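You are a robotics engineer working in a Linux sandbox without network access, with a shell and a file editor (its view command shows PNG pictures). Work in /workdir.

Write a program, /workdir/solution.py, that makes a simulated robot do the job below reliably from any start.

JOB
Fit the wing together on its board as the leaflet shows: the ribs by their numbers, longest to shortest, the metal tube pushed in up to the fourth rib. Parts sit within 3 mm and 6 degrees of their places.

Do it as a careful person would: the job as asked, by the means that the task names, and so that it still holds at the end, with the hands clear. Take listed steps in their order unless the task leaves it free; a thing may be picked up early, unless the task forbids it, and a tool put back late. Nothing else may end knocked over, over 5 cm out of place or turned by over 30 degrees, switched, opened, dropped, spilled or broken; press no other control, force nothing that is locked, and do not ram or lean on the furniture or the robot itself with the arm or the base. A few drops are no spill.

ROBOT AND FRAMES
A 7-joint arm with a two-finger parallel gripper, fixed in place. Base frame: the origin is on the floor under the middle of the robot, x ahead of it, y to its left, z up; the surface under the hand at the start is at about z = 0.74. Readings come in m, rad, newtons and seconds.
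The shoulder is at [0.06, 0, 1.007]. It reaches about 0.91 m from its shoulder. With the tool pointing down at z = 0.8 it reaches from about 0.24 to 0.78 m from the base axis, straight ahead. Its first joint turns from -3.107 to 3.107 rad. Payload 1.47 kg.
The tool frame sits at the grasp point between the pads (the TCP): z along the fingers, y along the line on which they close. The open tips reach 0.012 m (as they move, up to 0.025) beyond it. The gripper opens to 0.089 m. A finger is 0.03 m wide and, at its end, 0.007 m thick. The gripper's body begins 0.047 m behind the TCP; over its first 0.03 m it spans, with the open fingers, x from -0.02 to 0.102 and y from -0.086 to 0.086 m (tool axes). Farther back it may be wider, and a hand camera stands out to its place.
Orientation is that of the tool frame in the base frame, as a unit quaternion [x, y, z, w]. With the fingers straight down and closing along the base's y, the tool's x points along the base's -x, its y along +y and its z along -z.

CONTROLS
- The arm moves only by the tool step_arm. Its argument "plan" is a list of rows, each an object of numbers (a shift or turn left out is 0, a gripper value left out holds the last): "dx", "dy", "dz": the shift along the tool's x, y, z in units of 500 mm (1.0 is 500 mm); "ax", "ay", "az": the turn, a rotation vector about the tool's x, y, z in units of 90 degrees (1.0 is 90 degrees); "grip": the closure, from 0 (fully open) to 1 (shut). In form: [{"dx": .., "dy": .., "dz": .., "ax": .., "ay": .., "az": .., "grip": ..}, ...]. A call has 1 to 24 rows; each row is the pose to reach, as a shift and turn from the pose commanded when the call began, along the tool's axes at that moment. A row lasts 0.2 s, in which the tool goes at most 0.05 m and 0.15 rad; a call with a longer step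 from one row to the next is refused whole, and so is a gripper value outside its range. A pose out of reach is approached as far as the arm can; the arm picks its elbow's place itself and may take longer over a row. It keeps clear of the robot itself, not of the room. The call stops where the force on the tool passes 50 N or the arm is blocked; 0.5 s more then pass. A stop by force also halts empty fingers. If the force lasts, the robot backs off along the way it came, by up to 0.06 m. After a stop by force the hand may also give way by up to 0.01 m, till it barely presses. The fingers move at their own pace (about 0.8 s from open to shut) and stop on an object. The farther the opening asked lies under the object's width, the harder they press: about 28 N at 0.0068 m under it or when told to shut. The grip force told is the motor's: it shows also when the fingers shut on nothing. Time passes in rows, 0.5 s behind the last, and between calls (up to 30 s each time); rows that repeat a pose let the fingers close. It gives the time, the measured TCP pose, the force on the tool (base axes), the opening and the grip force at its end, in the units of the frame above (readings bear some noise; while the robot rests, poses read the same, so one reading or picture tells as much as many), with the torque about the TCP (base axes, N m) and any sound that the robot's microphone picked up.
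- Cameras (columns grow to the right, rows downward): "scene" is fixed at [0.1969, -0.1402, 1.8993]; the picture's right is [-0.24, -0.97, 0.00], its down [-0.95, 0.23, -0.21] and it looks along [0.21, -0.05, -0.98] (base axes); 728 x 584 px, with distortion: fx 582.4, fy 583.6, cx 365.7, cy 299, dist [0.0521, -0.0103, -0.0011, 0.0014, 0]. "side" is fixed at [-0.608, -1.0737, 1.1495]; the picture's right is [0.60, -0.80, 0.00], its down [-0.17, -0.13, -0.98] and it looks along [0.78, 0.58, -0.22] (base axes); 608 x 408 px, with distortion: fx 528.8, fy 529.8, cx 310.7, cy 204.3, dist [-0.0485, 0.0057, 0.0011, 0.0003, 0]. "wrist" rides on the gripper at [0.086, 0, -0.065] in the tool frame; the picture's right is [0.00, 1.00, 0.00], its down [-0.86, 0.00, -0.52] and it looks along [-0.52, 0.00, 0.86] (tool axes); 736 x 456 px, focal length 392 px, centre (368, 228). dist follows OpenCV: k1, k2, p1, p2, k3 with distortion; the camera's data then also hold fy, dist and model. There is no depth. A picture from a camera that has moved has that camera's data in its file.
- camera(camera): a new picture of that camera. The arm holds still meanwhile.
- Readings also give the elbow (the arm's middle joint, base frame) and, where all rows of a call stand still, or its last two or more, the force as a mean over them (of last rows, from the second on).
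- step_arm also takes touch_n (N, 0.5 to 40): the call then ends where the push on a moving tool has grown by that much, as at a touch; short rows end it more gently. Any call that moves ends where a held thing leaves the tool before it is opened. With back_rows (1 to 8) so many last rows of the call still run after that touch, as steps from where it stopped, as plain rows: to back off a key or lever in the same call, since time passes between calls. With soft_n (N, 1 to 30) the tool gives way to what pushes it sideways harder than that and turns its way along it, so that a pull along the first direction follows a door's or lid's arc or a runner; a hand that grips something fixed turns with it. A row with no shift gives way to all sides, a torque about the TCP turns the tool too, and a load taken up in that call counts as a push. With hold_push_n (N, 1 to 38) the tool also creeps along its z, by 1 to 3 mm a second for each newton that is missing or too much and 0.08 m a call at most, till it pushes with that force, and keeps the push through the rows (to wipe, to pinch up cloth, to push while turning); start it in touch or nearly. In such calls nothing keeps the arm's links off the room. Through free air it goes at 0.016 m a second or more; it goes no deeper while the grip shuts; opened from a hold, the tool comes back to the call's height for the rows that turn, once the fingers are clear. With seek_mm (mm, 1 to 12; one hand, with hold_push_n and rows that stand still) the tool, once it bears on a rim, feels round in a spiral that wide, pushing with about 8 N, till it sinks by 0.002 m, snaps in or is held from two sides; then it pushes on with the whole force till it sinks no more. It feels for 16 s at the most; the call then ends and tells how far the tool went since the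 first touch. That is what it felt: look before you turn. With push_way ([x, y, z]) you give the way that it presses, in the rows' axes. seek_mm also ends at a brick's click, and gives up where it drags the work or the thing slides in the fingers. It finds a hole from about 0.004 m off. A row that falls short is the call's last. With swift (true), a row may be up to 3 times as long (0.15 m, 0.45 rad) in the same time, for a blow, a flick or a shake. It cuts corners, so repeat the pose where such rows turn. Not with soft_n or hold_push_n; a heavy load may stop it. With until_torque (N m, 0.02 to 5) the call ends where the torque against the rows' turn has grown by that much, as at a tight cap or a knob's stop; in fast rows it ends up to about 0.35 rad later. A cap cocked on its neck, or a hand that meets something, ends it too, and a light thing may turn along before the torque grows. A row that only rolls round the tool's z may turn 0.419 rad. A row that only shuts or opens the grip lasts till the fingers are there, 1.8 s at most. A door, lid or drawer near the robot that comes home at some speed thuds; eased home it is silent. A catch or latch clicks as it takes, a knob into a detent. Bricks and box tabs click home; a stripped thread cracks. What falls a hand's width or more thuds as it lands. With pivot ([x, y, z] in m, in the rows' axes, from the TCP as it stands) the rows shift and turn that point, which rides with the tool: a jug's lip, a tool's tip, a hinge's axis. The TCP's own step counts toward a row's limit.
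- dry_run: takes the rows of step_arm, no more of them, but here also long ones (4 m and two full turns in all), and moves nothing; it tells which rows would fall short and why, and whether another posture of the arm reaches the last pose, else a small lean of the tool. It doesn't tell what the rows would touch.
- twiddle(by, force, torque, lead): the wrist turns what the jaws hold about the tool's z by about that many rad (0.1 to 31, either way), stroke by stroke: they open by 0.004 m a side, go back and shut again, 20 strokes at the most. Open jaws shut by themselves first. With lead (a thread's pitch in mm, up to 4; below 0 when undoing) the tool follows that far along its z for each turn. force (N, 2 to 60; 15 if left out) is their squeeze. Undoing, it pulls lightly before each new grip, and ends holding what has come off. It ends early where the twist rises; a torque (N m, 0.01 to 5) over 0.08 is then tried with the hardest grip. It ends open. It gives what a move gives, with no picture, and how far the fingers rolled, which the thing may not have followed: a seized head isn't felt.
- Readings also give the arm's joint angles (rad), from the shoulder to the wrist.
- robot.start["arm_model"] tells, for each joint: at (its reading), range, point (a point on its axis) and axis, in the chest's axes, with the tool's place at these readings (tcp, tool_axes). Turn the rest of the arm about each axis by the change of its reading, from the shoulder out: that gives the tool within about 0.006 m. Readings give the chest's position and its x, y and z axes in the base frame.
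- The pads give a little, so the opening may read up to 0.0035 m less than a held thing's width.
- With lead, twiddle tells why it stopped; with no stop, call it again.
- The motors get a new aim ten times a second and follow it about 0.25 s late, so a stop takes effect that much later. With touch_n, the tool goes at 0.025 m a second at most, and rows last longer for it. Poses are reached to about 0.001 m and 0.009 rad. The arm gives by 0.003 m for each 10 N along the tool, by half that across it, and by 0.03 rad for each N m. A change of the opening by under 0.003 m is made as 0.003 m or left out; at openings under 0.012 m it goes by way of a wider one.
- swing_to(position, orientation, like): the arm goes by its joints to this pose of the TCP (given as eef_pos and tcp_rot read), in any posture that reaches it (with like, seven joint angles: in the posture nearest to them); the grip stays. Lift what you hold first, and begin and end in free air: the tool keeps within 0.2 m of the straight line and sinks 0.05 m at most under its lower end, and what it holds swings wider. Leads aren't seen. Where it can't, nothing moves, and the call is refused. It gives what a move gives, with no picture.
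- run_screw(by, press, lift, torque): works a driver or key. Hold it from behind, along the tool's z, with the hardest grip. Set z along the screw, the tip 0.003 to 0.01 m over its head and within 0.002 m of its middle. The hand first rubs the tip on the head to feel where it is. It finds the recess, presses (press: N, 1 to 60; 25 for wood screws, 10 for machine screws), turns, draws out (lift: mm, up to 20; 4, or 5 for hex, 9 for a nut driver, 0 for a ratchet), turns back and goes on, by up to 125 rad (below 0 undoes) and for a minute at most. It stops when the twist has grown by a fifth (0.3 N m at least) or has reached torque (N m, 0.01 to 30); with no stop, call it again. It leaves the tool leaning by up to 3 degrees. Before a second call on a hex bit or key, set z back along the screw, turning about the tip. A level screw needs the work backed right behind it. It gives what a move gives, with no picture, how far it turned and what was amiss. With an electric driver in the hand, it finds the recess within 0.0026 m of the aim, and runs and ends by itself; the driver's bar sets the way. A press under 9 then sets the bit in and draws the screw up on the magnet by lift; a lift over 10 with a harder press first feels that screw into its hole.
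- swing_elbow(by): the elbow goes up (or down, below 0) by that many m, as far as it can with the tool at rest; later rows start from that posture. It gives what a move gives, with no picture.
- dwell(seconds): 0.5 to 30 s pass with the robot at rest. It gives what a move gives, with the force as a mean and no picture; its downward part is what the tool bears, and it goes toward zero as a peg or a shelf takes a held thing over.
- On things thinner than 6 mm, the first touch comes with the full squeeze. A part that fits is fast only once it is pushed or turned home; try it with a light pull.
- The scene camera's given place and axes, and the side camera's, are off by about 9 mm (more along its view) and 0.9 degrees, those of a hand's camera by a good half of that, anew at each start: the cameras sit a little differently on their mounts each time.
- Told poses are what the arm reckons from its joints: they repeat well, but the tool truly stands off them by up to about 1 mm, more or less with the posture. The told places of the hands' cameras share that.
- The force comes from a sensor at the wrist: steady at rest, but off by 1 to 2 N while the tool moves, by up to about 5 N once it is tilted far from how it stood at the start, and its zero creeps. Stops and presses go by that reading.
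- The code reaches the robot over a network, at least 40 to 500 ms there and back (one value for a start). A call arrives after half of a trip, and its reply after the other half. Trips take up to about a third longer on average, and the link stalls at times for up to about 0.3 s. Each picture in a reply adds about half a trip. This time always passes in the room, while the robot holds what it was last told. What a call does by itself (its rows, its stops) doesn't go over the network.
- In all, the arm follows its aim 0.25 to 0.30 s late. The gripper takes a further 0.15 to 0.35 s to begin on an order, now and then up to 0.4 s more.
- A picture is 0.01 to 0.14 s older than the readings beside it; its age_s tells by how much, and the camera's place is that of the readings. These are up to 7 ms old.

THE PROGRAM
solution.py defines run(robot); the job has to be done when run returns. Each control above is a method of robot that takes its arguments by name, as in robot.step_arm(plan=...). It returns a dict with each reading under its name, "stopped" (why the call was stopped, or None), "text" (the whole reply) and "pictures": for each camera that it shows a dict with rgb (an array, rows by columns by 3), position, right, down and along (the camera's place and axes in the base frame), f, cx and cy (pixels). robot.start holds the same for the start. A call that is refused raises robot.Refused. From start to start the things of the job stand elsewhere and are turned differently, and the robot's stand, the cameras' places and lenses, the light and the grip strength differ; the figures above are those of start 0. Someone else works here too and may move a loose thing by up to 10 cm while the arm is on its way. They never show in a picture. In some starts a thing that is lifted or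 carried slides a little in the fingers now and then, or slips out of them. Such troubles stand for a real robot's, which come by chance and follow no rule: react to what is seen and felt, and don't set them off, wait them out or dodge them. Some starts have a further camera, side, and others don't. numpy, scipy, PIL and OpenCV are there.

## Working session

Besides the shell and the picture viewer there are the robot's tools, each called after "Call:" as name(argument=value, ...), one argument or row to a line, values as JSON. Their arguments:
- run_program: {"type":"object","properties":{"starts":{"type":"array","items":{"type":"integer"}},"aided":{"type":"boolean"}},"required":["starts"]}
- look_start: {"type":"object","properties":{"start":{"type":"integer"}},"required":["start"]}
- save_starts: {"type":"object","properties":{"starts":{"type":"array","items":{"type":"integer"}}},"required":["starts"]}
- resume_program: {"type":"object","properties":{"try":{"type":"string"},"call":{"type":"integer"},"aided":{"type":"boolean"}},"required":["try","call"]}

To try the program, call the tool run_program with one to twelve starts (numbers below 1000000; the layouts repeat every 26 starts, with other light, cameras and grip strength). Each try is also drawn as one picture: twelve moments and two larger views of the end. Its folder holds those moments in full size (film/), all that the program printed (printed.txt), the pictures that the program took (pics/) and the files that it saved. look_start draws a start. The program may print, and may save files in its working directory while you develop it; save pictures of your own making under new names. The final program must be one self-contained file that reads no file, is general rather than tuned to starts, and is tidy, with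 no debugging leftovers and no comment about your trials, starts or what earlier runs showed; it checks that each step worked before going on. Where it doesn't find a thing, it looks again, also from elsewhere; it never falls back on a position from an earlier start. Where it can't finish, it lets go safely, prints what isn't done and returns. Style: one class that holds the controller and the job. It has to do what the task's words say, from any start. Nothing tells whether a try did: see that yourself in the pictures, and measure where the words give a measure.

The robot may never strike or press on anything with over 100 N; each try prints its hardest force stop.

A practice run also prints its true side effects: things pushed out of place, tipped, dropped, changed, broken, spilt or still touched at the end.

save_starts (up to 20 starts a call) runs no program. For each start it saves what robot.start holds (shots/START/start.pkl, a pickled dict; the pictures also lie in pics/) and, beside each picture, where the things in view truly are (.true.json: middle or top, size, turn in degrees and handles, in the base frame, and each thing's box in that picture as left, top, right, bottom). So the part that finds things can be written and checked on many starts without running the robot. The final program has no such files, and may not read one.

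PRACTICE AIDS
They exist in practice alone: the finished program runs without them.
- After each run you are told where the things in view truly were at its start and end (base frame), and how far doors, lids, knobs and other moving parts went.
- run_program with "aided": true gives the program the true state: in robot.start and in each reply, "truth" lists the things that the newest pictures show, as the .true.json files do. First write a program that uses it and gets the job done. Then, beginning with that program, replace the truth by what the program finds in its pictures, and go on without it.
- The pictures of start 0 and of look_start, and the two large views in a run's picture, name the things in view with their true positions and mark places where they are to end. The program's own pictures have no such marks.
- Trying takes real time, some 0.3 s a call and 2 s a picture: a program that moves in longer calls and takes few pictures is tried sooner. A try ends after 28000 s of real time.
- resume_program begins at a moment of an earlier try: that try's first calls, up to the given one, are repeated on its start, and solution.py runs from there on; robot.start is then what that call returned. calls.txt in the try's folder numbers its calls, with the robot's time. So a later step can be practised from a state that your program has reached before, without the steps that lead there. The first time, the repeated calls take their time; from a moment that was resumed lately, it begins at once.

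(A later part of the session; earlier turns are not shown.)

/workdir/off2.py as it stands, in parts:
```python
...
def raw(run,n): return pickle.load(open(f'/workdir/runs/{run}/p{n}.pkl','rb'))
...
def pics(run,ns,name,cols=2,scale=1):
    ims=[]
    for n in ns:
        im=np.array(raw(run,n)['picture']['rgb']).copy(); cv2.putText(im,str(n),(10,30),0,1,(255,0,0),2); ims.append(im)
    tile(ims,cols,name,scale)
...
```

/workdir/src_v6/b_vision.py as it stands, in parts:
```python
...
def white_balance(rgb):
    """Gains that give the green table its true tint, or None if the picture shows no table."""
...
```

Call:
run_program(
  starts=[2,5,9,11,1,41,43,45,46,47,48,49],
)

```text
start 2: the program ran to its end; ended at 1426 s after 897 calls; force stops 0; side effects: wing rest is still touched; picture: runs/030_start2/film.png
truly, at the start (base frame, m): main spar middle [0.63, 0.248, 0.759], turned 46.0 degrees; rear spar middle [0.653, 0.225, 0.758], turned 46.0 degrees; leading edge middle [0.701, 0.008, 0.747], turned -136.0 degrees; trailing edge middle [0.726, 0.153, 0.756], turned 46.0 degrees; carbon spar middle [0.675, 0.203, 0.756], turned 46.0 degrees; joiner tube middle [0.756, 0.125, 0.756], turned 46.0 degrees; plywood rib middle [0.058, 0.679, 0.757], turned -27.0 degrees; plywood rib middle [0.127, 0.643, 0.757], turned -27.0 degrees; plywood rib middle [0.011, 0.702, 0.756], turned -27.0 degrees; plywood rib middle [0.174, 0.62, 0.756], turned -27.0 degrees; plywood rib middle [0.081, 0.667, 0.756], turned -27.0 degrees; plywood rib middle [0.035, 0.69, 0.755], turned -27.0 degrees; plywood rib middle [0.15, 0.632, 0.755], turned -27.0 degrees; plywood rib middle [0.104, 0.655, 0.754], turned -27.0 degrees; wing tip block middle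 [0.039, 0.52, 0.748], turned -117.0 degrees; rib rack middle [0.093, 0.661, 0.745], turned -27.0 degrees
truly, at the end (base frame, m): main spar middle [0.397, 0.402, 0.767], turned -45.0 degrees; rear spar middle [0.349, 0.354, 0.766], turned -42.0 degrees; leading edge middle [0.427, 0.433, 0.767], turned -47.0 degrees; trailing edge middle [0.318, 0.325, 0.764], turned -39.0 degrees; carbon spar middle [0.41, 0.418, 0.777], turned -45.0 degrees; joiner tube middle [0.642, 0.265, 0.752], turned 18.0 degrees; plywood rib middle [0.262, 0.487, 0.773], turned -45.0 degrees; plywood rib middle [0.294, 0.457, 0.773], turned -45.0 degrees; plywood rib middle [0.326, 0.426, 0.772], turned -45.0 degrees; plywood rib middle [0.358, 0.396, 0.772], turned -45.0 degrees; plywood rib middle [0.391, 0.366, 0.772], turned -45.0 degrees; plywood rib middle [0.423, 0.336, 0.771], turned -45.0 degrees; plywood rib middle [0.455, 0.306, 0.771], turned -45.0 degrees; plywood rib middle [0.487, 0.276, 0.77], turned -45.0 degrees; wing tip block middle [0.499, 0.263, 0.768], turned -46.0 degrees; strip rest middle [0.694, 0.186, 0.748], turned -44.0 degrees
drops {'main spar': 0.5, 'rib 1': 0.64, 'carbon spar': 0.24}
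clings 95 1 430
main spar: dropped on purpose
clings 12 0 332
clings 138 4 428
clings 27 0 397
clings 69 29 382
rib 1: dropped on purpose
rib 1: it had fallen over and is laid down again
rib 7: it slipped out of the fingers
rib 7: it slipped out of the fingers
rib 7: the fingers did not get round it
rib 7: it had fallen over and is laid down again
carbon spar: it is no longer where it was seen
clings 86 8 418
carbon spar: dropped on purpose
clings 20 3 367
carbon spar: it had fallen over and is laid down again
clings 177 15 404
tube: it slipped out of the fingers
tube: the fingers did not get round it
dev limit

start 5: the program ran to its end; ended at 1427 s after 987 calls; force stops 0; side effects: none; picture: runs/030_start5/film.png
truly, at the start (base frame, m): main spar middle [0.686, 0.154, 0.759], turned 48.0 degrees; rear spar middle [0.759, 0.173, 0.758], turned 48.0 degrees; leading edge middle [0.756, 0.09, 0.759], turned 48.0 degrees; trailing edge middle [0.786, 0.063, 0.756], turned 48.0 degrees; carbon spar middle [0.732, 0.111, 0.756], turned 48.0 degrees; joiner tube middle [0.816, 0.036, 0.756], turned 48.0 degrees; plywood rib middle [0.224, 0.66, 0.757], turned -63.0 degrees; plywood rib middle [0.259, 0.59, 0.757], turned -63.0 degrees; plywood rib middle [0.2, 0.707, 0.756], turned -63.0 degrees; plywood rib middle [0.282, 0.544, 0.756], turned -63.0 degrees; plywood rib middle [0.235, 0.637, 0.756], turned -63.0 degrees; plywood rib middle [0.212, 0.683, 0.755], turned -63.0 degrees; plywood rib middle [0.27, 0.567, 0.755], turned -63.0 degrees; plywood rib middle [0.247, 0.614, 0.754], turned -63.0 degrees; wing tip block middle [0.199, 0.39, 0.748], turned -136.0 degrees; rib rack middle [0.241, 0.625, 0.745], turned -63.0 degrees
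truly, at the end (base frame, m): main spar middle [0.503, 0.367, 0.767], turned -45.0 degrees; rear spar middle [0.455, 0.319, 0.766], turned -42.0 degrees; leading edge middle [0.533, 0.398, 0.767], turned -47.0 degrees; trailing edge middle [0.423, 0.29, 0.764], turned -39.0 degrees; carbon spar middle [0.515, 0.382, 0.777], turned -45.0 degrees; joiner tube middle [0.816, 0.036, 0.756], turned 48.0 degrees; plywood rib middle [0.368, 0.451, 0.773], turned -45.0 degrees; plywood rib middle [0.4, 0.421, 0.773], turned -45.0 degrees; plywood rib middle [0.432, 0.391, 0.772], turned -45.0 degrees; plywood rib middle [0.464, 0.361, 0.772], turned -45.0 degrees; plywood rib middle [0.496, 0.331, 0.772], turned -45.0 degrees; plywood rib middle [0.529, 0.301, 0.771], turned -45.0 degrees; plywood rib middle [0.561, 0.271, 0.771], turned -45.0 degrees; plywood rib middle [0.593, 0.241, 0.77], turned -45.0 degrees; wing tip block middle [0.295, 0.307, 0.755], turned -45.0 degrees; strip rest middle [0.75, 0.095, 0.748], turned -42.0 degrees
drops {'': 0.14, 'rib 5': 0.28, 'tip block': 0.41}
clings 80 2 438
clings 132 2 439
clings 97 1 403
clings 90 23 366
rib 5: dropped on purpose
stray 0.67
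clings 78 0 434
tip block: dropped on purpose
tip block: it is nowhere to be seen
tip block: it is nowhere to be seen
tip block: it is nowhere to be seen
tip block: it is nowhere to be seen
tip block: it is nowhere to be seen
tip block: it is nowhere to be seen
tip block: it is nowhere to be seen
tip block: it is nowhere to be seen
tip block: it is nowhere to be seen
Stopped: the tip block could not be fitted.
Not done: tip block, tube

start 9: the program ran to its end; ended at 1008 s after 618 calls; force stops 0; side effects: none; picture: runs/030_start9/film.png
truly, at the start (base frame, m): main spar middle [0.545, 0.237, 0.759], turned 46.0 degrees; rear spar middle [0.568, 0.214, 0.758], turned 46.0 degrees; leading edge middle [0.612, 0.17, 0.759], turned 46.0 degrees; trailing edge middle [0.641, 0.142, 0.756], turned 46.0 degrees; carbon spar middle [0.589, 0.192, 0.756], turned 46.0 degrees; joiner tube middle [0.67, 0.114, 0.756], turned 46.0 degrees; plywood rib middle [0.06, 0.722, 0.757], turned -55.0 degrees; plywood rib middle [0.105, 0.658, 0.757], turned -55.0 degrees; plywood rib middle [0.03, 0.765, 0.756], turned -55.0 degrees; plywood rib middle [0.135, 0.616, 0.756], turned -55.0 degrees; plywood rib middle [0.075, 0.701, 0.756], turned -55.0 degrees; plywood rib middle [0.045, 0.743, 0.755], turned -55.0 degrees; plywood rib middle [0.12, 0.637, 0.755], turned -55.0 degrees; plywood rib middle [0.09, 0.68, 0.754], turned -55.0 degrees; wing tip block middle [0.038, 0.538, 0.748], turned -123.0 degrees; strip rest middle [0.607, 0.175, 0.748], turned -44.0 degrees
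truly, at the end (base frame, m): main spar middle [0.362, 0.437, 0.767], turned -45.0 degrees; rear spar middle [0.314, 0.39, 0.766], turned -42.0 degrees; leading edge middle [0.391, 0.469, 0.767], turned -47.0 degrees; trailing edge middle [0.282, 0.36, 0.764], turned -39.0 degrees; carbon spar middle [0.375, 0.452, 0.777], turned -45.0 degrees; joiner tube middle [0.265, 0.496, 0.772], turned -45.0 degrees; plywood rib middle [0.227, 0.522, 0.773], turned -45.0 degrees; plywood rib middle [0.259, 0.491, 0.773], turned -45.0 degrees; plywood rib middle [0.291, 0.462, 0.772], turned -45.0 degrees; plywood rib middle [0.323, 0.431, 0.772], turned -45.0 degrees; plywood rib middle [0.355, 0.401, 0.772], turned -45.0 degrees; plywood rib middle [0.387, 0.371, 0.771], turned -45.0 degrees; plywood rib middle [0.419, 0.341, 0.771], turned -45.0 degrees; plywood rib middle [0.451, 0.311, 0.77], turned -45.0 degrees; wing tip block middle [0.464, 0.299, 0.768], turned -45.0 degrees; building board middle [0.336, 0.407, 0.753], turned -45.0 degrees
drops {'': 0.53, 'rib 4': 0.1, 'tip block': 0.47}
clings 116 3 450
clings 142 5 448
clings 122 1 409
clings 93 27 403
rib 4: dropped on purpose
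clings 90 7 431
tip block: dropped on purpose
tip block: it had fallen over and is laid down again
The wing is assembled.

start 11: the program ran to its end; ended at 994 s after 689 calls; force stops 0; side effects: none; picture: runs/030_start11/film.png
truly, at the start (base frame, m): main spar middle [0.421, -0.297, 0.759], turned -1.0 degrees; rear spar middle [0.421, -0.329, 0.758], turned -1.0 degrees; leading edge middle [0.419, -0.392, 0.759], turned -1.0 degrees; trailing edge middle [0.418, -0.432, 0.756], turned -1.0 degrees; carbon spar middle [0.419, -0.36, 0.756], turned -1.0 degrees; joiner tube middle [0.418, -0.473, 0.756], turned -1.0 degrees; plywood rib middle [0.487, 0.345, 0.757], turned -97.0 degrees; plywood rib middle [0.477, 0.267, 0.757], turned -97.0 degrees; plywood rib middle [0.494, 0.396, 0.756], turned -97.0 degrees; plywood rib middle [0.471, 0.216, 0.756], turned -97.0 degrees; plywood rib middle [0.484, 0.319, 0.756], turned -97.0 degrees; plywood rib middle [0.491, 0.371, 0.755], turned -97.0 degrees; plywood rib middle [0.474, 0.242, 0.755], turned -97.0 degrees; plywood rib middle [0.481, 0.293, 0.754], turned -97.0 degrees; wing tip block middle [0.343, 0.327, 0.748], turned -8.0 degrees; building board middle [0.425, -0.05, 0.753], turned -90.0 degrees
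truly, at the end (base frame, m): main spar middle [0.465, -0.047, 0.767], turned -90.0 degrees; rear spar middle [0.397, -0.047, 0.766], turned -87.0 degrees; leading edge middle [0.508, -0.045, 0.767], turned -92.0 degrees; trailing edge middle [0.355, -0.046, 0.764], turned -84.0 degrees; carbon spar middle [0.485, -0.045, 0.777], turned -90.0 degrees; joiner tube middle [0.438, 0.063, 0.772], turned -90.0 degrees; plywood rib middle [0.43, 0.108, 0.773], turned -90.0 degrees; plywood rib middle [0.431, 0.064, 0.773], turned -90.0 degrees; plywood rib middle [0.432, 0.02, 0.772], turned -90.0 degrees; plywood rib middle [0.433, -0.024, 0.772], turned -90.0 degrees; plywood rib middle [0.435, -0.068, 0.772], turned -90.0 degrees; plywood rib middle [0.436, -0.112, 0.771], turned -90.0 degrees; plywood rib middle [0.438, -0.156, 0.771], turned -90.0 degrees; plywood rib middle [0.439, -0.2, 0.77], turned -90.0 degrees; wing tip block middle [0.439, -0.217, 0.768], turned -90.0 degrees; building board middle [0.425, -0.05, 0.753], turned -90.0 degrees
drops {'rear spar': 0.24, 'rib 7': 0.66, 'tip block': 0.69}
clings 131 3 394
clings 146 1 509
rear spar: dropped on purpose
clings 57 12 449
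clings 117 5 469
clings 72 32 462
rib 7: dropped on purpose
rib 7: it had fallen over and is laid down again
clings 110 18 491
tip block: dropped on purpose
tip block: it had fallen over and is laid down again
The wing is assembled.

start 1: the program ran to its end; ended at 1491 s after 1021 calls; force stops 0; side effects: none; picture: runs/030_start1/film.png
truly, at the start (base frame, m): main spar middle [0.515, -0.296, 0.759], turned 1.0 degrees; rear spar middle [0.526, -0.335, 0.758], turned -5.0 degrees; leading edge middle [0.519, -0.397, 0.759], turned -5.0 degrees; trailing edge middle [0.516, -0.437, 0.756], turned -5.0 degrees; carbon spar middle [0.522, -0.365, 0.756], turned -5.0 degrees; joiner tube middle [0.512, -0.478, 0.756], turned -5.0 degrees; plywood rib middle [0.505, 0.432, 0.757], turned -97.0 degrees; plywood rib middle [0.496, 0.355, 0.757], turned -97.0 degrees; plywood rib middle [0.511, 0.484, 0.756], turned -97.0 degrees; plywood rib middle [0.489, 0.303, 0.756], turned -97.0 degrees; plywood rib middle [0.502, 0.407, 0.756], turned -97.0 degrees; plywood rib middle [0.508, 0.458, 0.755], turned -97.0 degrees; plywood rib middle [0.492, 0.329, 0.755], turned -97.0 degrees; plywood rib middle [0.499, 0.381, 0.754], turned -97.0 degrees; wing tip block middle [0.336, 0.447, 0.748], turned -15.0 degrees; strip rest middle [0.52, -0.389, 0.748], turned -95.0 degrees
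truly, at the end (base frame, m): main spar middle [0.465, 0.004, 0.767], turned -90.0 degrees; rear spar middle [0.397, 0.004, 0.766], turned -87.0 degrees; leading edge middle [0.508, 0.004, 0.767], turned -92.0 degrees; trailing edge middle [0.354, 0.005, 0.764], turned -84.0 degrees; carbon spar middle [0.485, 0.004, 0.777], turned -90.0 degrees; joiner tube middle [0.482, -0.047, 0.785], turned -55.0 degrees; plywood rib middle [0.429, 0.159, 0.773], turned -90.0 degrees; plywood rib middle [0.431, 0.115, 0.773], turned -90.0 degrees; plywood rib middle [0.432, 0.071, 0.772], turned -90.0 degrees; plywood rib middle [0.434, 0.027, 0.772], turned -90.0 degrees; plywood rib middle [0.435, -0.017, 0.772], turned -90.0 degrees; plywood rib middle [0.437, -0.061, 0.771], turned -90.0 degrees; plywood rib middle [0.438, -0.106, 0.771], turned -90.0 degrees; plywood rib middle [0.44, -0.149, 0.77], turned -90.0 degrees; wing tip block middle [0.439, -0.167, 0.768], turned -91.0 degrees; rib rack middle [0.5, 0.393, 0.745], turned -97.0 degrees
drops {'': 0.34, 'rib 8': 0.74, 'tube': 0.65}
clings 55 1 422
clings 136 2 421
clings 110 22 387
clings 72 21 385
rib 8: dropped on purpose
rib 8: it had fallen over and is laid down again
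clings 64 0 408
tube: dropped on purpose
tube: the fingers did not get round it
tube: it is nowhere to be seen
tube: the fingers did not get round it
tube: it is nowhere to be seen
tube: it is nowhere to be seen
tube: it is nowhere to be seen
tube: it is nowhere to be seen
tube: it is nowhere to be seen
tube: it is nowhere to be seen
dev limit

start 41: the program ran to its end; ended at 1321 s after 854 calls; force stops 0; side effects: none; picture: runs/030_start41/film.png
truly, at the start (base frame, m): main spar middle [0.521, -0.407, 0.759], turned -23.0 degrees; rear spar middle [0.508, -0.436, 0.758], turned -23.0 degrees; leading edge middle [0.483, -0.494, 0.759], turned -23.0 degrees; trailing edge middle [0.468, -0.531, 0.756], turned -23.0 degrees; carbon spar middle [0.496, -0.464, 0.756], turned -23.0 degrees; joiner tube middle [0.452, -0.568, 0.756], turned -23.0 degrees; plywood rib middle [0.526, 0.323, 0.757], turned -88.0 degrees; plywood rib middle [0.529, 0.245, 0.757], turned -88.0 degrees; plywood rib middle [0.524, 0.375, 0.756], turned -88.0 degrees; plywood rib middle [0.531, 0.193, 0.756], turned -88.0 degrees; plywood rib middle [0.527, 0.297, 0.756], turned -88.0 degrees; plywood rib middle [0.525, 0.349, 0.755], turned -88.0 degrees; plywood rib middle [0.53, 0.219, 0.755], turned -88.0 degrees; plywood rib middle [0.528, 0.271, 0.754], turned -88.0 degrees; wing tip block middle [0.319, 0.259, 0.748], turned 164.0 degrees; rib rack middle [0.528, 0.284, 0.745], turned -88.0 degrees
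truly, at the end (base frame, m): main spar middle [0.465, -0.096, 0.767], turned -90.0 degrees; rear spar middle [0.398, -0.096, 0.766], turned -87.0 degrees; leading edge middle [0.508, -0.096, 0.767], turned -92.0 degrees; trailing edge middle [0.354, -0.095, 0.764], turned -84.0 degrees; carbon spar middle [0.496, -0.464, 0.756], turned -23.0 degrees; joiner tube middle [0.452, -0.568, 0.756], turned -23.0 degrees; plywood rib middle [0.43, 0.059, 0.773], turned -90.0 degrees; plywood rib middle [0.431, 0.015, 0.773], turned -90.0 degrees; plywood rib middle [0.433, -0.029, 0.772], turned -90.0 degrees; plywood rib middle [0.526, 0.169, 0.756], turned -88.0 degrees; plywood rib middle [0.524, 0.275, 0.756], turned -88.0 degrees; plywood rib middle [0.524, 0.326, 0.755], turned -88.0 degrees; plywood rib middle [0.428, -0.073, 0.777], turned -90.0 degrees; plywood rib middle [0.523, 0.247, 0.754], turned -88.0 degrees; wing tip block middle [0.319, 0.259, 0.748], turned 164.0 degrees; building board middle [0.425, -0.1, 0.753], turned -90.0 degrees
drops {'rear spar': 0.72, 'rib 3': 0.39, 'carbon spar': 0.71}
clings 116 4 469
clings 139 7 468
rear spar: dropped on purpose
clings 70 12 466
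clings 136 6 428
clings 62 27 435
rib 3: dropped on purpose
stray 0.61
rib 3: it does not sit in its place
rib 4: it does not sit in its place
rib 4: it does not sit in its place
rib 4: it does not sit in its place
rib 4: it does not sit in its place
rib 4: it does not sit in its place
rib 4: it does not sit in its place
rib 4: it does not sit in its place
rib 4: it does not sit in its place
rib 4: it does not sit in its place
dev limit

start 43: the program ran to its end; ended at 1200 s after 816 calls; force stops 0; side effects: none; picture: runs/030_start43/film.png
truly, at the start (base frame, m): main spar middle [0.525, -0.29, 0.759], turned 1.0 degrees; rear spar middle [0.526, -0.322, 0.758], turned 1.0 degrees; leading edge middle [0.526, -0.385, 0.759], turned 1.0 degrees; trailing edge middle [0.527, -0.425, 0.756], turned 1.0 degrees; carbon spar middle [0.526, -0.353, 0.756], turned 1.0 degrees; joiner tube middle [0.528, -0.466, 0.756], turned 1.0 degrees; plywood rib middle [0.618, 0.397, 0.757], turned -118.0 degrees; plywood rib middle [0.581, 0.328, 0.757], turned -118.0 degrees; plywood rib middle [0.643, 0.442, 0.756], turned -118.0 degrees; plywood rib middle [0.556, 0.282, 0.756], turned -118.0 degrees; plywood rib middle [0.606, 0.374, 0.756], turned -118.0 degrees; plywood rib middle [0.63, 0.42, 0.755], turned -118.0 degrees; plywood rib middle [0.568, 0.305, 0.755], turned -118.0 degrees; plywood rib middle [0.593, 0.351, 0.754], turned -118.0 degrees; wing tip block middle [0.409, 0.37, 0.748], turned -73.0 degrees; rib rack middle [0.599, 0.362, 0.745], turned -118.0 degrees
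truly, at the end (base frame, m): main spar middle [0.465, 0.003, 0.767], turned -90.0 degrees; rear spar middle [0.397, 0.003, 0.766], turned -87.0 degrees; leading edge middle [0.508, 0.005, 0.767], turned -92.0 degrees; trailing edge middle [0.354, 0.005, 0.764], turned -84.0 degrees; carbon spar middle [0.485, 0.004, 0.777], turned -90.0 degrees; joiner tube middle [0.438, 0.113, 0.772], turned -90.0 degrees; plywood rib middle [0.43, 0.158, 0.773], turned -90.0 degrees; plywood rib middle [0.431, 0.114, 0.773], turned -90.0 degrees; plywood rib middle [0.433, 0.07, 0.772], turned -90.0 degrees; plywood rib middle [0.434, 0.026, 0.772], turned -90.0 degrees; plywood rib middle [0.435, -0.018, 0.772], turned -90.0 degrees; plywood rib middle [0.436, -0.062, 0.771], turned -90.0 degrees; plywood rib middle [0.438, -0.106, 0.771], turned -90.0 degrees; plywood rib middle [0.439, -0.15, 0.77], turned -90.0 degrees; wing tip block middle [0.439, -0.167, 0.768], turned -90.0 degrees; building board middle [0.425, 0.0, 0.753], turned -90.0 degrees
drops {'': 0.94, 'rib 2': 0.74, 'tip block': 0.28}
clings 95 0 414
clings 126 3 419
clings 103 1 375
clings 44 23 392
rib 2: dropped on purpose
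rib 3: it slipped out of the fingers
stray 0.52
rib 3: the fingers did not get round it
stray 0.51
rib 3: the fingers did not get round it
stray 0.5
rib 3: the fingers did not get round it
stray 0.51
rib 3: the fingers did not get round it
stray 0.49
rib 3: the fingers did not get round it
stray 0.51
rib 3: it does not sit in its place
rib 3: the fingers did not get round it
rib 4: the fingers did not get round it
stray 0.76
clings 76 0 406
tip block: dropped on purpose
The wing is assembled.

start 45: the program ran to its end; ended at 1244 s after 867 calls; force stops 0; side effects: none; picture: runs/030_start45/film.png
truly, at the start (base frame, m): main spar middle [0.443, -0.315, 0.759], turned 3.0 degrees; rear spar middle [0.413, -0.606, 0.746], turned 152.0 degrees; leading edge middle [0.447, -0.41, 0.759], turned 3.0 degrees; trailing edge middle [0.449, -0.45, 0.756], turned 3.0 degrees; carbon spar middle [0.445, -0.378, 0.756], turned 3.0 degrees; joiner tube middle [0.45, -0.49, 0.756], turned 3.0 degrees; plywood rib middle [0.422, 0.378, 0.757], turned -80.0 degrees; plywood rib middle [0.435, 0.301, 0.757], turned -80.0 degrees; plywood rib middle [0.412, 0.429, 0.756], turned -80.0 degrees; plywood rib middle [0.444, 0.25, 0.756], turned -80.0 degrees; plywood rib middle [0.426, 0.352, 0.756], turned -80.0 degrees; plywood rib middle [0.417, 0.404, 0.755], turned -80.0 degrees; plywood rib middle [0.44, 0.276, 0.755], turned -80.0 degrees; plywood rib middle [0.431, 0.327, 0.754], turned -80.0 degrees; wing tip block middle [0.278, 0.26, 0.748], turned -154.0 degrees; building board middle [0.425, -0.05, 0.753], turned -90.0 degrees
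truly, at the end (base frame, m): main spar middle [0.465, -0.046, 0.767], turned -90.0 degrees; rear spar middle [0.398, -0.047, 0.766], turned -87.0 degrees; leading edge middle [0.508, -0.046, 0.767], turned -92.0 degrees; trailing edge middle [0.354, -0.046, 0.764], turned -84.0 degrees; carbon spar middle [0.486, -0.045, 0.778], turned -90.0 degrees; joiner tube middle [0.438, 0.145, 0.768], turned 90.0 degrees; plywood rib middle [0.431, 0.108, 0.773], turned -90.0 degrees; plywood rib middle [0.432, 0.065, 0.777], turned -91.0 degrees; plywood rib middle [0.433, 0.02, 0.772], turned -90.0 degrees; plywood rib middle [0.434, -0.024, 0.772], turned -90.0 degrees; plywood rib middle [0.435, -0.068, 0.772], turned -90.0 degrees; plywood rib middle [0.437, -0.112, 0.771], turned -89.0 degrees; plywood rib middle [0.438, -0.156, 0.771], turned -89.0 degrees; plywood rib middle [0.439, -0.2, 0.77], turned -90.0 degrees; wing tip block middle [0.439, -0.217, 0.768], turned -90.0 degrees; building board middle [0.425, -0.051, 0.753], turned -90.0 degrees
drops {'': 0.94, 'rib 7': 0.35, 'tube': 0.42}
clings 55 3 442
clings 0 0 438
clings 96 1 401
clings 55 31 417
rib 7: dropped on purpose
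clings 80 3 423
tube: dropped on purpose
tube: the fingers did not get round it
tube: the fingers did not get round it
tube: the fingers did not get round it
tube: it did not go home
tube: the fingers did not get round it
tube: the fingers did not get round it
tube: the fingers did not get round it
tube: the fingers did not get round it
tube: the fingers did not get round it
Stopped: the tube could not be fitted.
Not done: tube

start 46: the program ran to its end; ended at 1409 s after 1004 calls; force stops 0; side effects: none; picture: runs/030_start46/film.png
truly, at the start (base frame, m): main spar middle [0.496, 0.46, 0.747], turned 137.0 degrees; rear spar middle [0.827, 0.07, 0.746], turned 40.0 degrees; leading edge middle [0.624, 0.136, 0.759], turned 42.0 degrees; trailing edge middle [0.651, 0.106, 0.756], turned 42.0 degrees; carbon spar middle [0.603, 0.16, 0.756], turned 42.0 degrees; joiner tube middle [0.678, 0.075, 0.756], turned 42.0 degrees; plywood rib middle [0.109, 0.693, 0.757], turned -34.0 degrees; plywood rib middle [0.174, 0.649, 0.757], turned -34.0 degrees; plywood rib middle [0.066, 0.721, 0.756], turned -34.0 degrees; plywood rib middle [0.218, 0.621, 0.756], turned -34.0 degrees; plywood rib middle [0.131, 0.678, 0.756], turned -34.0 degrees; plywood rib middle [0.088, 0.707, 0.755], turned -34.0 degrees; plywood rib middle [0.196, 0.635, 0.755], turned -34.0 degrees; plywood rib middle [0.153, 0.664, 0.754], turned -34.0 degrees; wing tip block middle [0.068, 0.53, 0.748], turned -160.0 degrees
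truly, at the end (base frame, m): main spar middle [0.397, 0.402, 0.767], turned -45.0 degrees; rear spar middle [0.349, 0.354, 0.766], turned -42.0 degrees; leading edge middle [0.427, 0.433, 0.767], turned -47.0 degrees; trailing edge middle [0.317, 0.325, 0.764], turned -40.0 degrees; carbon spar middle [0.411, 0.417, 0.777], turned -45.0 degrees; joiner tube middle [0.497, 0.262, 0.78], turned 7.0 degrees; plywood rib middle [0.262, 0.487, 0.773], turned -45.0 degrees; plywood rib middle [0.295, 0.457, 0.773], turned -45.0 degrees; plywood rib middle [0.327, 0.427, 0.772], turned -45.0 degrees; plywood rib middle [0.359, 0.396, 0.772], turned -45.0 degrees; plywood rib middle [0.391, 0.366, 0.772], turned -45.0 degrees; plywood rib middle [0.423, 0.336, 0.771], turned -45.0 degrees; plywood rib middle [0.455, 0.306, 0.771], turned -45.0 degrees; plywood rib middle [0.487, 0.276, 0.77], turned -45.0 degrees; wing tip block middle [0.499, 0.262, 0.768], turned -46.0 degrees; rib rack middle [0.141, 0.671, 0.745], turned -34.0 degrees
drops {'leading edge': 0.54, 'rib 3': 0.6, 'tube': 0.45}
clings 0 0 372
clings 0 0 485
clings 110 1 444
leading edge: dropped on purpose
clings 67 2 332
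clings 65 27 440
rib 3: dropped on purpose
rib 3: it had fallen over and is laid down again
clings 98 9 462
tube: dropped on purpose
tube: the fingers did not get round it
tube: it is nowhere to be seen
tube: it is nowhere to be seen
tube: it is nowhere to be seen
tube: it is nowhere to be seen
tube: it is nowhere to be seen
tube: it is nowhere to be seen
tube: it is nowhere to be seen
dev limit

start 47: the program ran to its end; ended at 702 s after 401 calls; force stops 0; side effects: none; picture: runs/030_start47/film.png
truly, at the start (base frame, m): main spar middle [0.633, 0.126, 0.759], turned 40.0 degrees; rear spar middle [0.654, 0.102, 0.758], turned 40.0 degrees; leading edge middle [0.832, -0.061, 0.747], turned -115.0 degrees; trailing edge middle [0.719, 0.022, 0.756], turned 40.0 degrees; carbon spar middle [0.673, 0.077, 0.756], turned 40.0 degrees; joiner tube middle [0.745, -0.009, 0.756], turned 40.0 degrees; plywood rib middle [0.185, 0.653, 0.757], turned -49.0 degrees; plywood rib middle [0.235, 0.594, 0.757], turned -49.0 degrees; plywood rib middle [0.151, 0.692, 0.756], turned -49.0 degrees; plywood rib middle [0.269, 0.554, 0.756], turned -49.0 degrees; plywood rib middle [0.201, 0.633, 0.756], turned -49.0 degrees; plywood rib middle [0.168, 0.673, 0.755], turned -49.0 degrees; plywood rib middle [0.252, 0.574, 0.755], turned -49.0 degrees; plywood rib middle [0.218, 0.613, 0.754], turned -49.0 degrees; wing tip block middle [0.155, 0.438, 0.748], turned 158.0 degrees; building board middle [0.442, 0.301, 0.753], turned -45.0 degrees
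truly, at the end (base frame, m): main spar middle [0.633, 0.126, 0.759], turned 40.0 degrees; rear spar middle [0.654, 0.102, 0.758], turned 40.0 degrees; leading edge middle [0.832, -0.061, 0.747], turned -115.0 degrees; trailing edge middle [0.719, 0.022, 0.756], turned 40.0 degrees; carbon spar middle [0.673, 0.077, 0.756], turned 40.0 degrees; joiner tube middle [0.745, -0.009, 0.756], turned 40.0 degrees; plywood rib middle [0.185, 0.653, 0.757], turned -49.0 degrees; plywood rib middle [0.235, 0.594, 0.757], turned -49.0 degrees; plywood rib middle [0.151, 0.692, 0.756], turned -49.0 degrees; plywood rib middle [0.269, 0.554, 0.756], turned -49.0 degrees; plywood rib middle [0.201, 0.633, 0.756], turned -49.0 degrees; plywood rib middle [0.168, 0.673, 0.755], turned -49.0 degrees; plywood rib middle [0.252, 0.574, 0.755], turned -49.0 degrees; plywood rib middle [0.218, 0.613, 0.754], turned -49.0 degrees; wing tip block middle [0.155, 0.438, 0.748], turned 158.0 degrees
drops {'leading edge': 0.2, 'rib 5': 0.83, 'tube': 0.08}
main spar: the board is nowhere to be seen
main spar: the board is nowhere to be seen
main spar: the board is nowhere to be seen
main spar: the board is nowhere to be seen
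main spar: the board is nowhere to be seen
main spar: the board is nowhere to be seen
main spar: the board is nowhere to be seen
main spar: the board is nowhere to be seen
main spar: the board is nowhere to be seen
main spar: the board is nowhere to be seen
Stopped: the main spar could not be fitted.
Not done: main spar, rear spar, leading edge, trailing edge, rib 1, rib 2, rib 3, rib 4, rib 5, rib 6, rib 7, rib 8, carbon spar, tip block, tube

start 48: the program ran to its end; ended at 1311 s after 925 calls; force stops 0; side effects: none; picture: runs/030_start48/film.png
truly, at the start (base frame, m): main spar middle [0.676, 0.201, 0.747], turned 47.0 degrees; rear spar middle [0.679, 0.087, 0.758], turned 46.0 degrees; leading edge middle [0.723, 0.043, 0.759], turned 46.0 degrees; trailing edge middle [0.752, 0.015, 0.756], turned 46.0 degrees; carbon spar middle [0.7, 0.065, 0.756], turned 46.0 degrees; joiner tube middle [0.781, -0.014, 0.756], turned 46.0 degrees; plywood rib middle [0.179, 0.606, 0.757], turned -45.0 degrees; plywood rib middle [0.234, 0.551, 0.757], turned -45.0 degrees; plywood rib middle [0.142, 0.643, 0.756], turned -45.0 degrees; plywood rib middle [0.271, 0.515, 0.756], turned -45.0 degrees; plywood rib middle [0.197, 0.588, 0.756], turned -45.0 degrees; plywood rib middle [0.16, 0.625, 0.755], turned -45.0 degrees; plywood rib middle [0.252, 0.533, 0.755], turned -45.0 degrees; plywood rib middle [0.215, 0.57, 0.754], turned -45.0 degrees; wing tip block middle [0.117, 0.44, 0.748], turned -110.0 degrees; building board middle [0.407, 0.265, 0.753], turned -45.0 degrees
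truly, at the end (base frame, m): main spar middle [0.432, 0.296, 0.767], turned -45.0 degrees; rear spar middle [0.384, 0.249, 0.766], turned -42.0 degrees; leading edge middle [0.462, 0.328, 0.767], turned -47.0 degrees; trailing edge middle [0.353, 0.219, 0.764], turned -40.0 degrees; carbon spar middle [0.7, 0.065, 0.756], turned 46.0 degrees; joiner tube middle [0.781, -0.014, 0.756], turned 46.0 degrees; plywood rib middle [0.298, 0.381, 0.773], turned -45.0 degrees; plywood rib middle [0.33, 0.351, 0.773], turned -45.0 degrees; plywood rib middle [0.28, 0.44, 0.752], turned -44.0 degrees; plywood rib middle [0.271, 0.515, 0.756], turned -45.0 degrees; plywood rib middle [0.197, 0.588, 0.756], turned -45.0 degrees; plywood rib middle [0.16, 0.625, 0.755], turned -45.0 degrees; plywood rib middle [0.252, 0.533, 0.755], turned -45.0 degrees; plywood rib middle [0.215, 0.57, 0.754], turned -45.0 degrees; wing tip block middle [0.117, 0.44, 0.748], turned -110.0 degrees; rib rack middle [0.206, 0.579, 0.745], turned -45.0 degrees
drops {'': 0.07, 'rib 3': 0.72, 'tube': 0.51}
clings 64 3 369
clings 116 6 460
clings 122 2 415
clings 80 33 417
rib 1: it slipped out of the fingers
stray 0.82
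rib 3: dropped on purpose
rib 3: the fingers did not get round it
rib 3: the fingers did not get round it
rib 3: the fingers did not get round it
stray -0.01
stray -0.01
stray -0.02
stray -0.01
stray -0.01
stray -0.01
rib 3: it is nowhere to be seen
stray -0.01
stray -0.01
rib 3: the fingers did not get round it
stray -0.01
stray -0.01
stray -0.02
stray -0.01
stray -0.0
stray -0.02
rib 3: it is nowhere to be seen
rib 3: the fingers did not get round it
rib 3: the fingers did not get round it
rib 3: the fingers did not get round it
Stopped: the rib 3 could not be fitted.
Not done: rib 3, rib 4, rib 5, rib 6, rib 7, rib 8, carbon spar, tip block, tube

start 49: the program ran to its end; ended at 860 s after 637 calls; force stops 0; side effects: wing rib3 on the floor; wing rib4 on the floor; picture: runs/030_start49/film.png
truly, at the start (base frame, m): main spar middle [0.649, 0.175, 0.759], turned 41.0 degrees; rear spar middle [0.67, 0.15, 0.758], turned 41.0 degrees; leading edge middle [0.711, 0.102, 0.759], turned 41.0 degrees; trailing edge middle [0.737, 0.072, 0.756], turned 41.0 degrees; carbon spar middle [0.69, 0.126, 0.756], turned 41.0 degrees; joiner tube middle [0.764, 0.041, 0.756], turned 41.0 degrees; plywood rib middle [0.124, 0.647, 0.757], turned -53.0 degrees; plywood rib middle [0.171, 0.584, 0.757], turned -53.0 degrees; plywood rib middle [0.092, 0.688, 0.756], turned -53.0 degrees; plywood rib middle [0.202, 0.543, 0.756], turned -53.0 degrees; plywood rib middle [0.139, 0.626, 0.756], turned -53.0 degrees; plywood rib middle [0.108, 0.667, 0.755], turned -53.0 degrees; plywood rib middle [0.186, 0.563, 0.755], turned -53.0 degrees; plywood rib middle [0.155, 0.605, 0.754], turned -53.0 degrees; wing tip block middle [0.013, 0.59, 0.748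], turned 51.0 degrees; rib rack middle [0.147, 0.615, 0.745], turned -53.0 degrees
truly, at the end (base frame, m): main spar middle [0.35, 0.254, 0.77], turned 45.0 degrees; rear spar middle [0.483, 0.23, 0.766], turned -43.0 degrees; leading edge middle [0.46, 0.397, 0.768], turned -47.0 degrees; trailing edge middle [0.353, 0.289, 0.764], turned -39.0 degrees; carbon spar middle [0.69, 0.126, 0.756], turned 41.0 degrees; joiner tube middle [0.764, 0.041, 0.756], turned 41.0 degrees; plywood rib middle [0.145, 0.117, 0.048], turned -137.0 degrees; plywood rib middle [0.135, 0.175, 0.051], turned 42.0 degrees; plywood rib middle [0.431, 0.405, 0.002], turned -62.0 degrees; plywood rib middle [0.062, -0.597, 0.002], turned 118.0 degrees; plywood rib middle [0.431, 0.323, 0.783], turned -45.0 degrees; plywood rib middle [0.108, 0.667, 0.755], turned -53.0 degrees; plywood rib middle [0.186, 0.563, 0.755], turned -53.0 degrees; plywood rib middle [0.155, 0.605, 0.754], turned -53.0 degrees; wing tip block middle [0.013, 0.59, 0.748], turned 51.0 degrees; building board middle [0.406, 0.336, 0.753], turned -45.0 degrees
drops {'': 0.63, 'rib 5': 0.73, 'carbon spar': 0.78}
clings 122 5 480
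clings 156 12 477
clings 108 7 439
clings 65 28 447
rib 5: dropped on purpose
rib 5: the fingers did not get round it
rib 5: the fingers did not get round it
rib 5: it had fallen over and is laid down again
rib 5: it does not sit in its place
rib 5: it does not sit in its place
rib 5: it had fallen over and is laid down again
rib 5: it slipped out of the fingers
rib 5: it does not sit in its place
rib 5: it had fallen over and is laid down again
Stopped: the rib 5 could not be fitted.
Not done: rib 5, rib 6, rib 7, rib 8, carbon spar, tip block, tube
```

```bash
cd /workdir && python -c "
from off2 import *
pics('030_start47',[1,2,3,4],'a',2,0.8)
for n in range(1,6):
    r=raw('030_start47',n); a=np.array(r['picture']['rgb']); print(n,r['gains'],white_balance(a),a.mean((0,1)).round())
"
```

```text
1 None None [6. 6. 6.]
2 None None [6. 7. 7.]
3 None None [6. 7. 7.]
4 None None [5. 5. 5.]
5 None None [5. 5. 5.]
```

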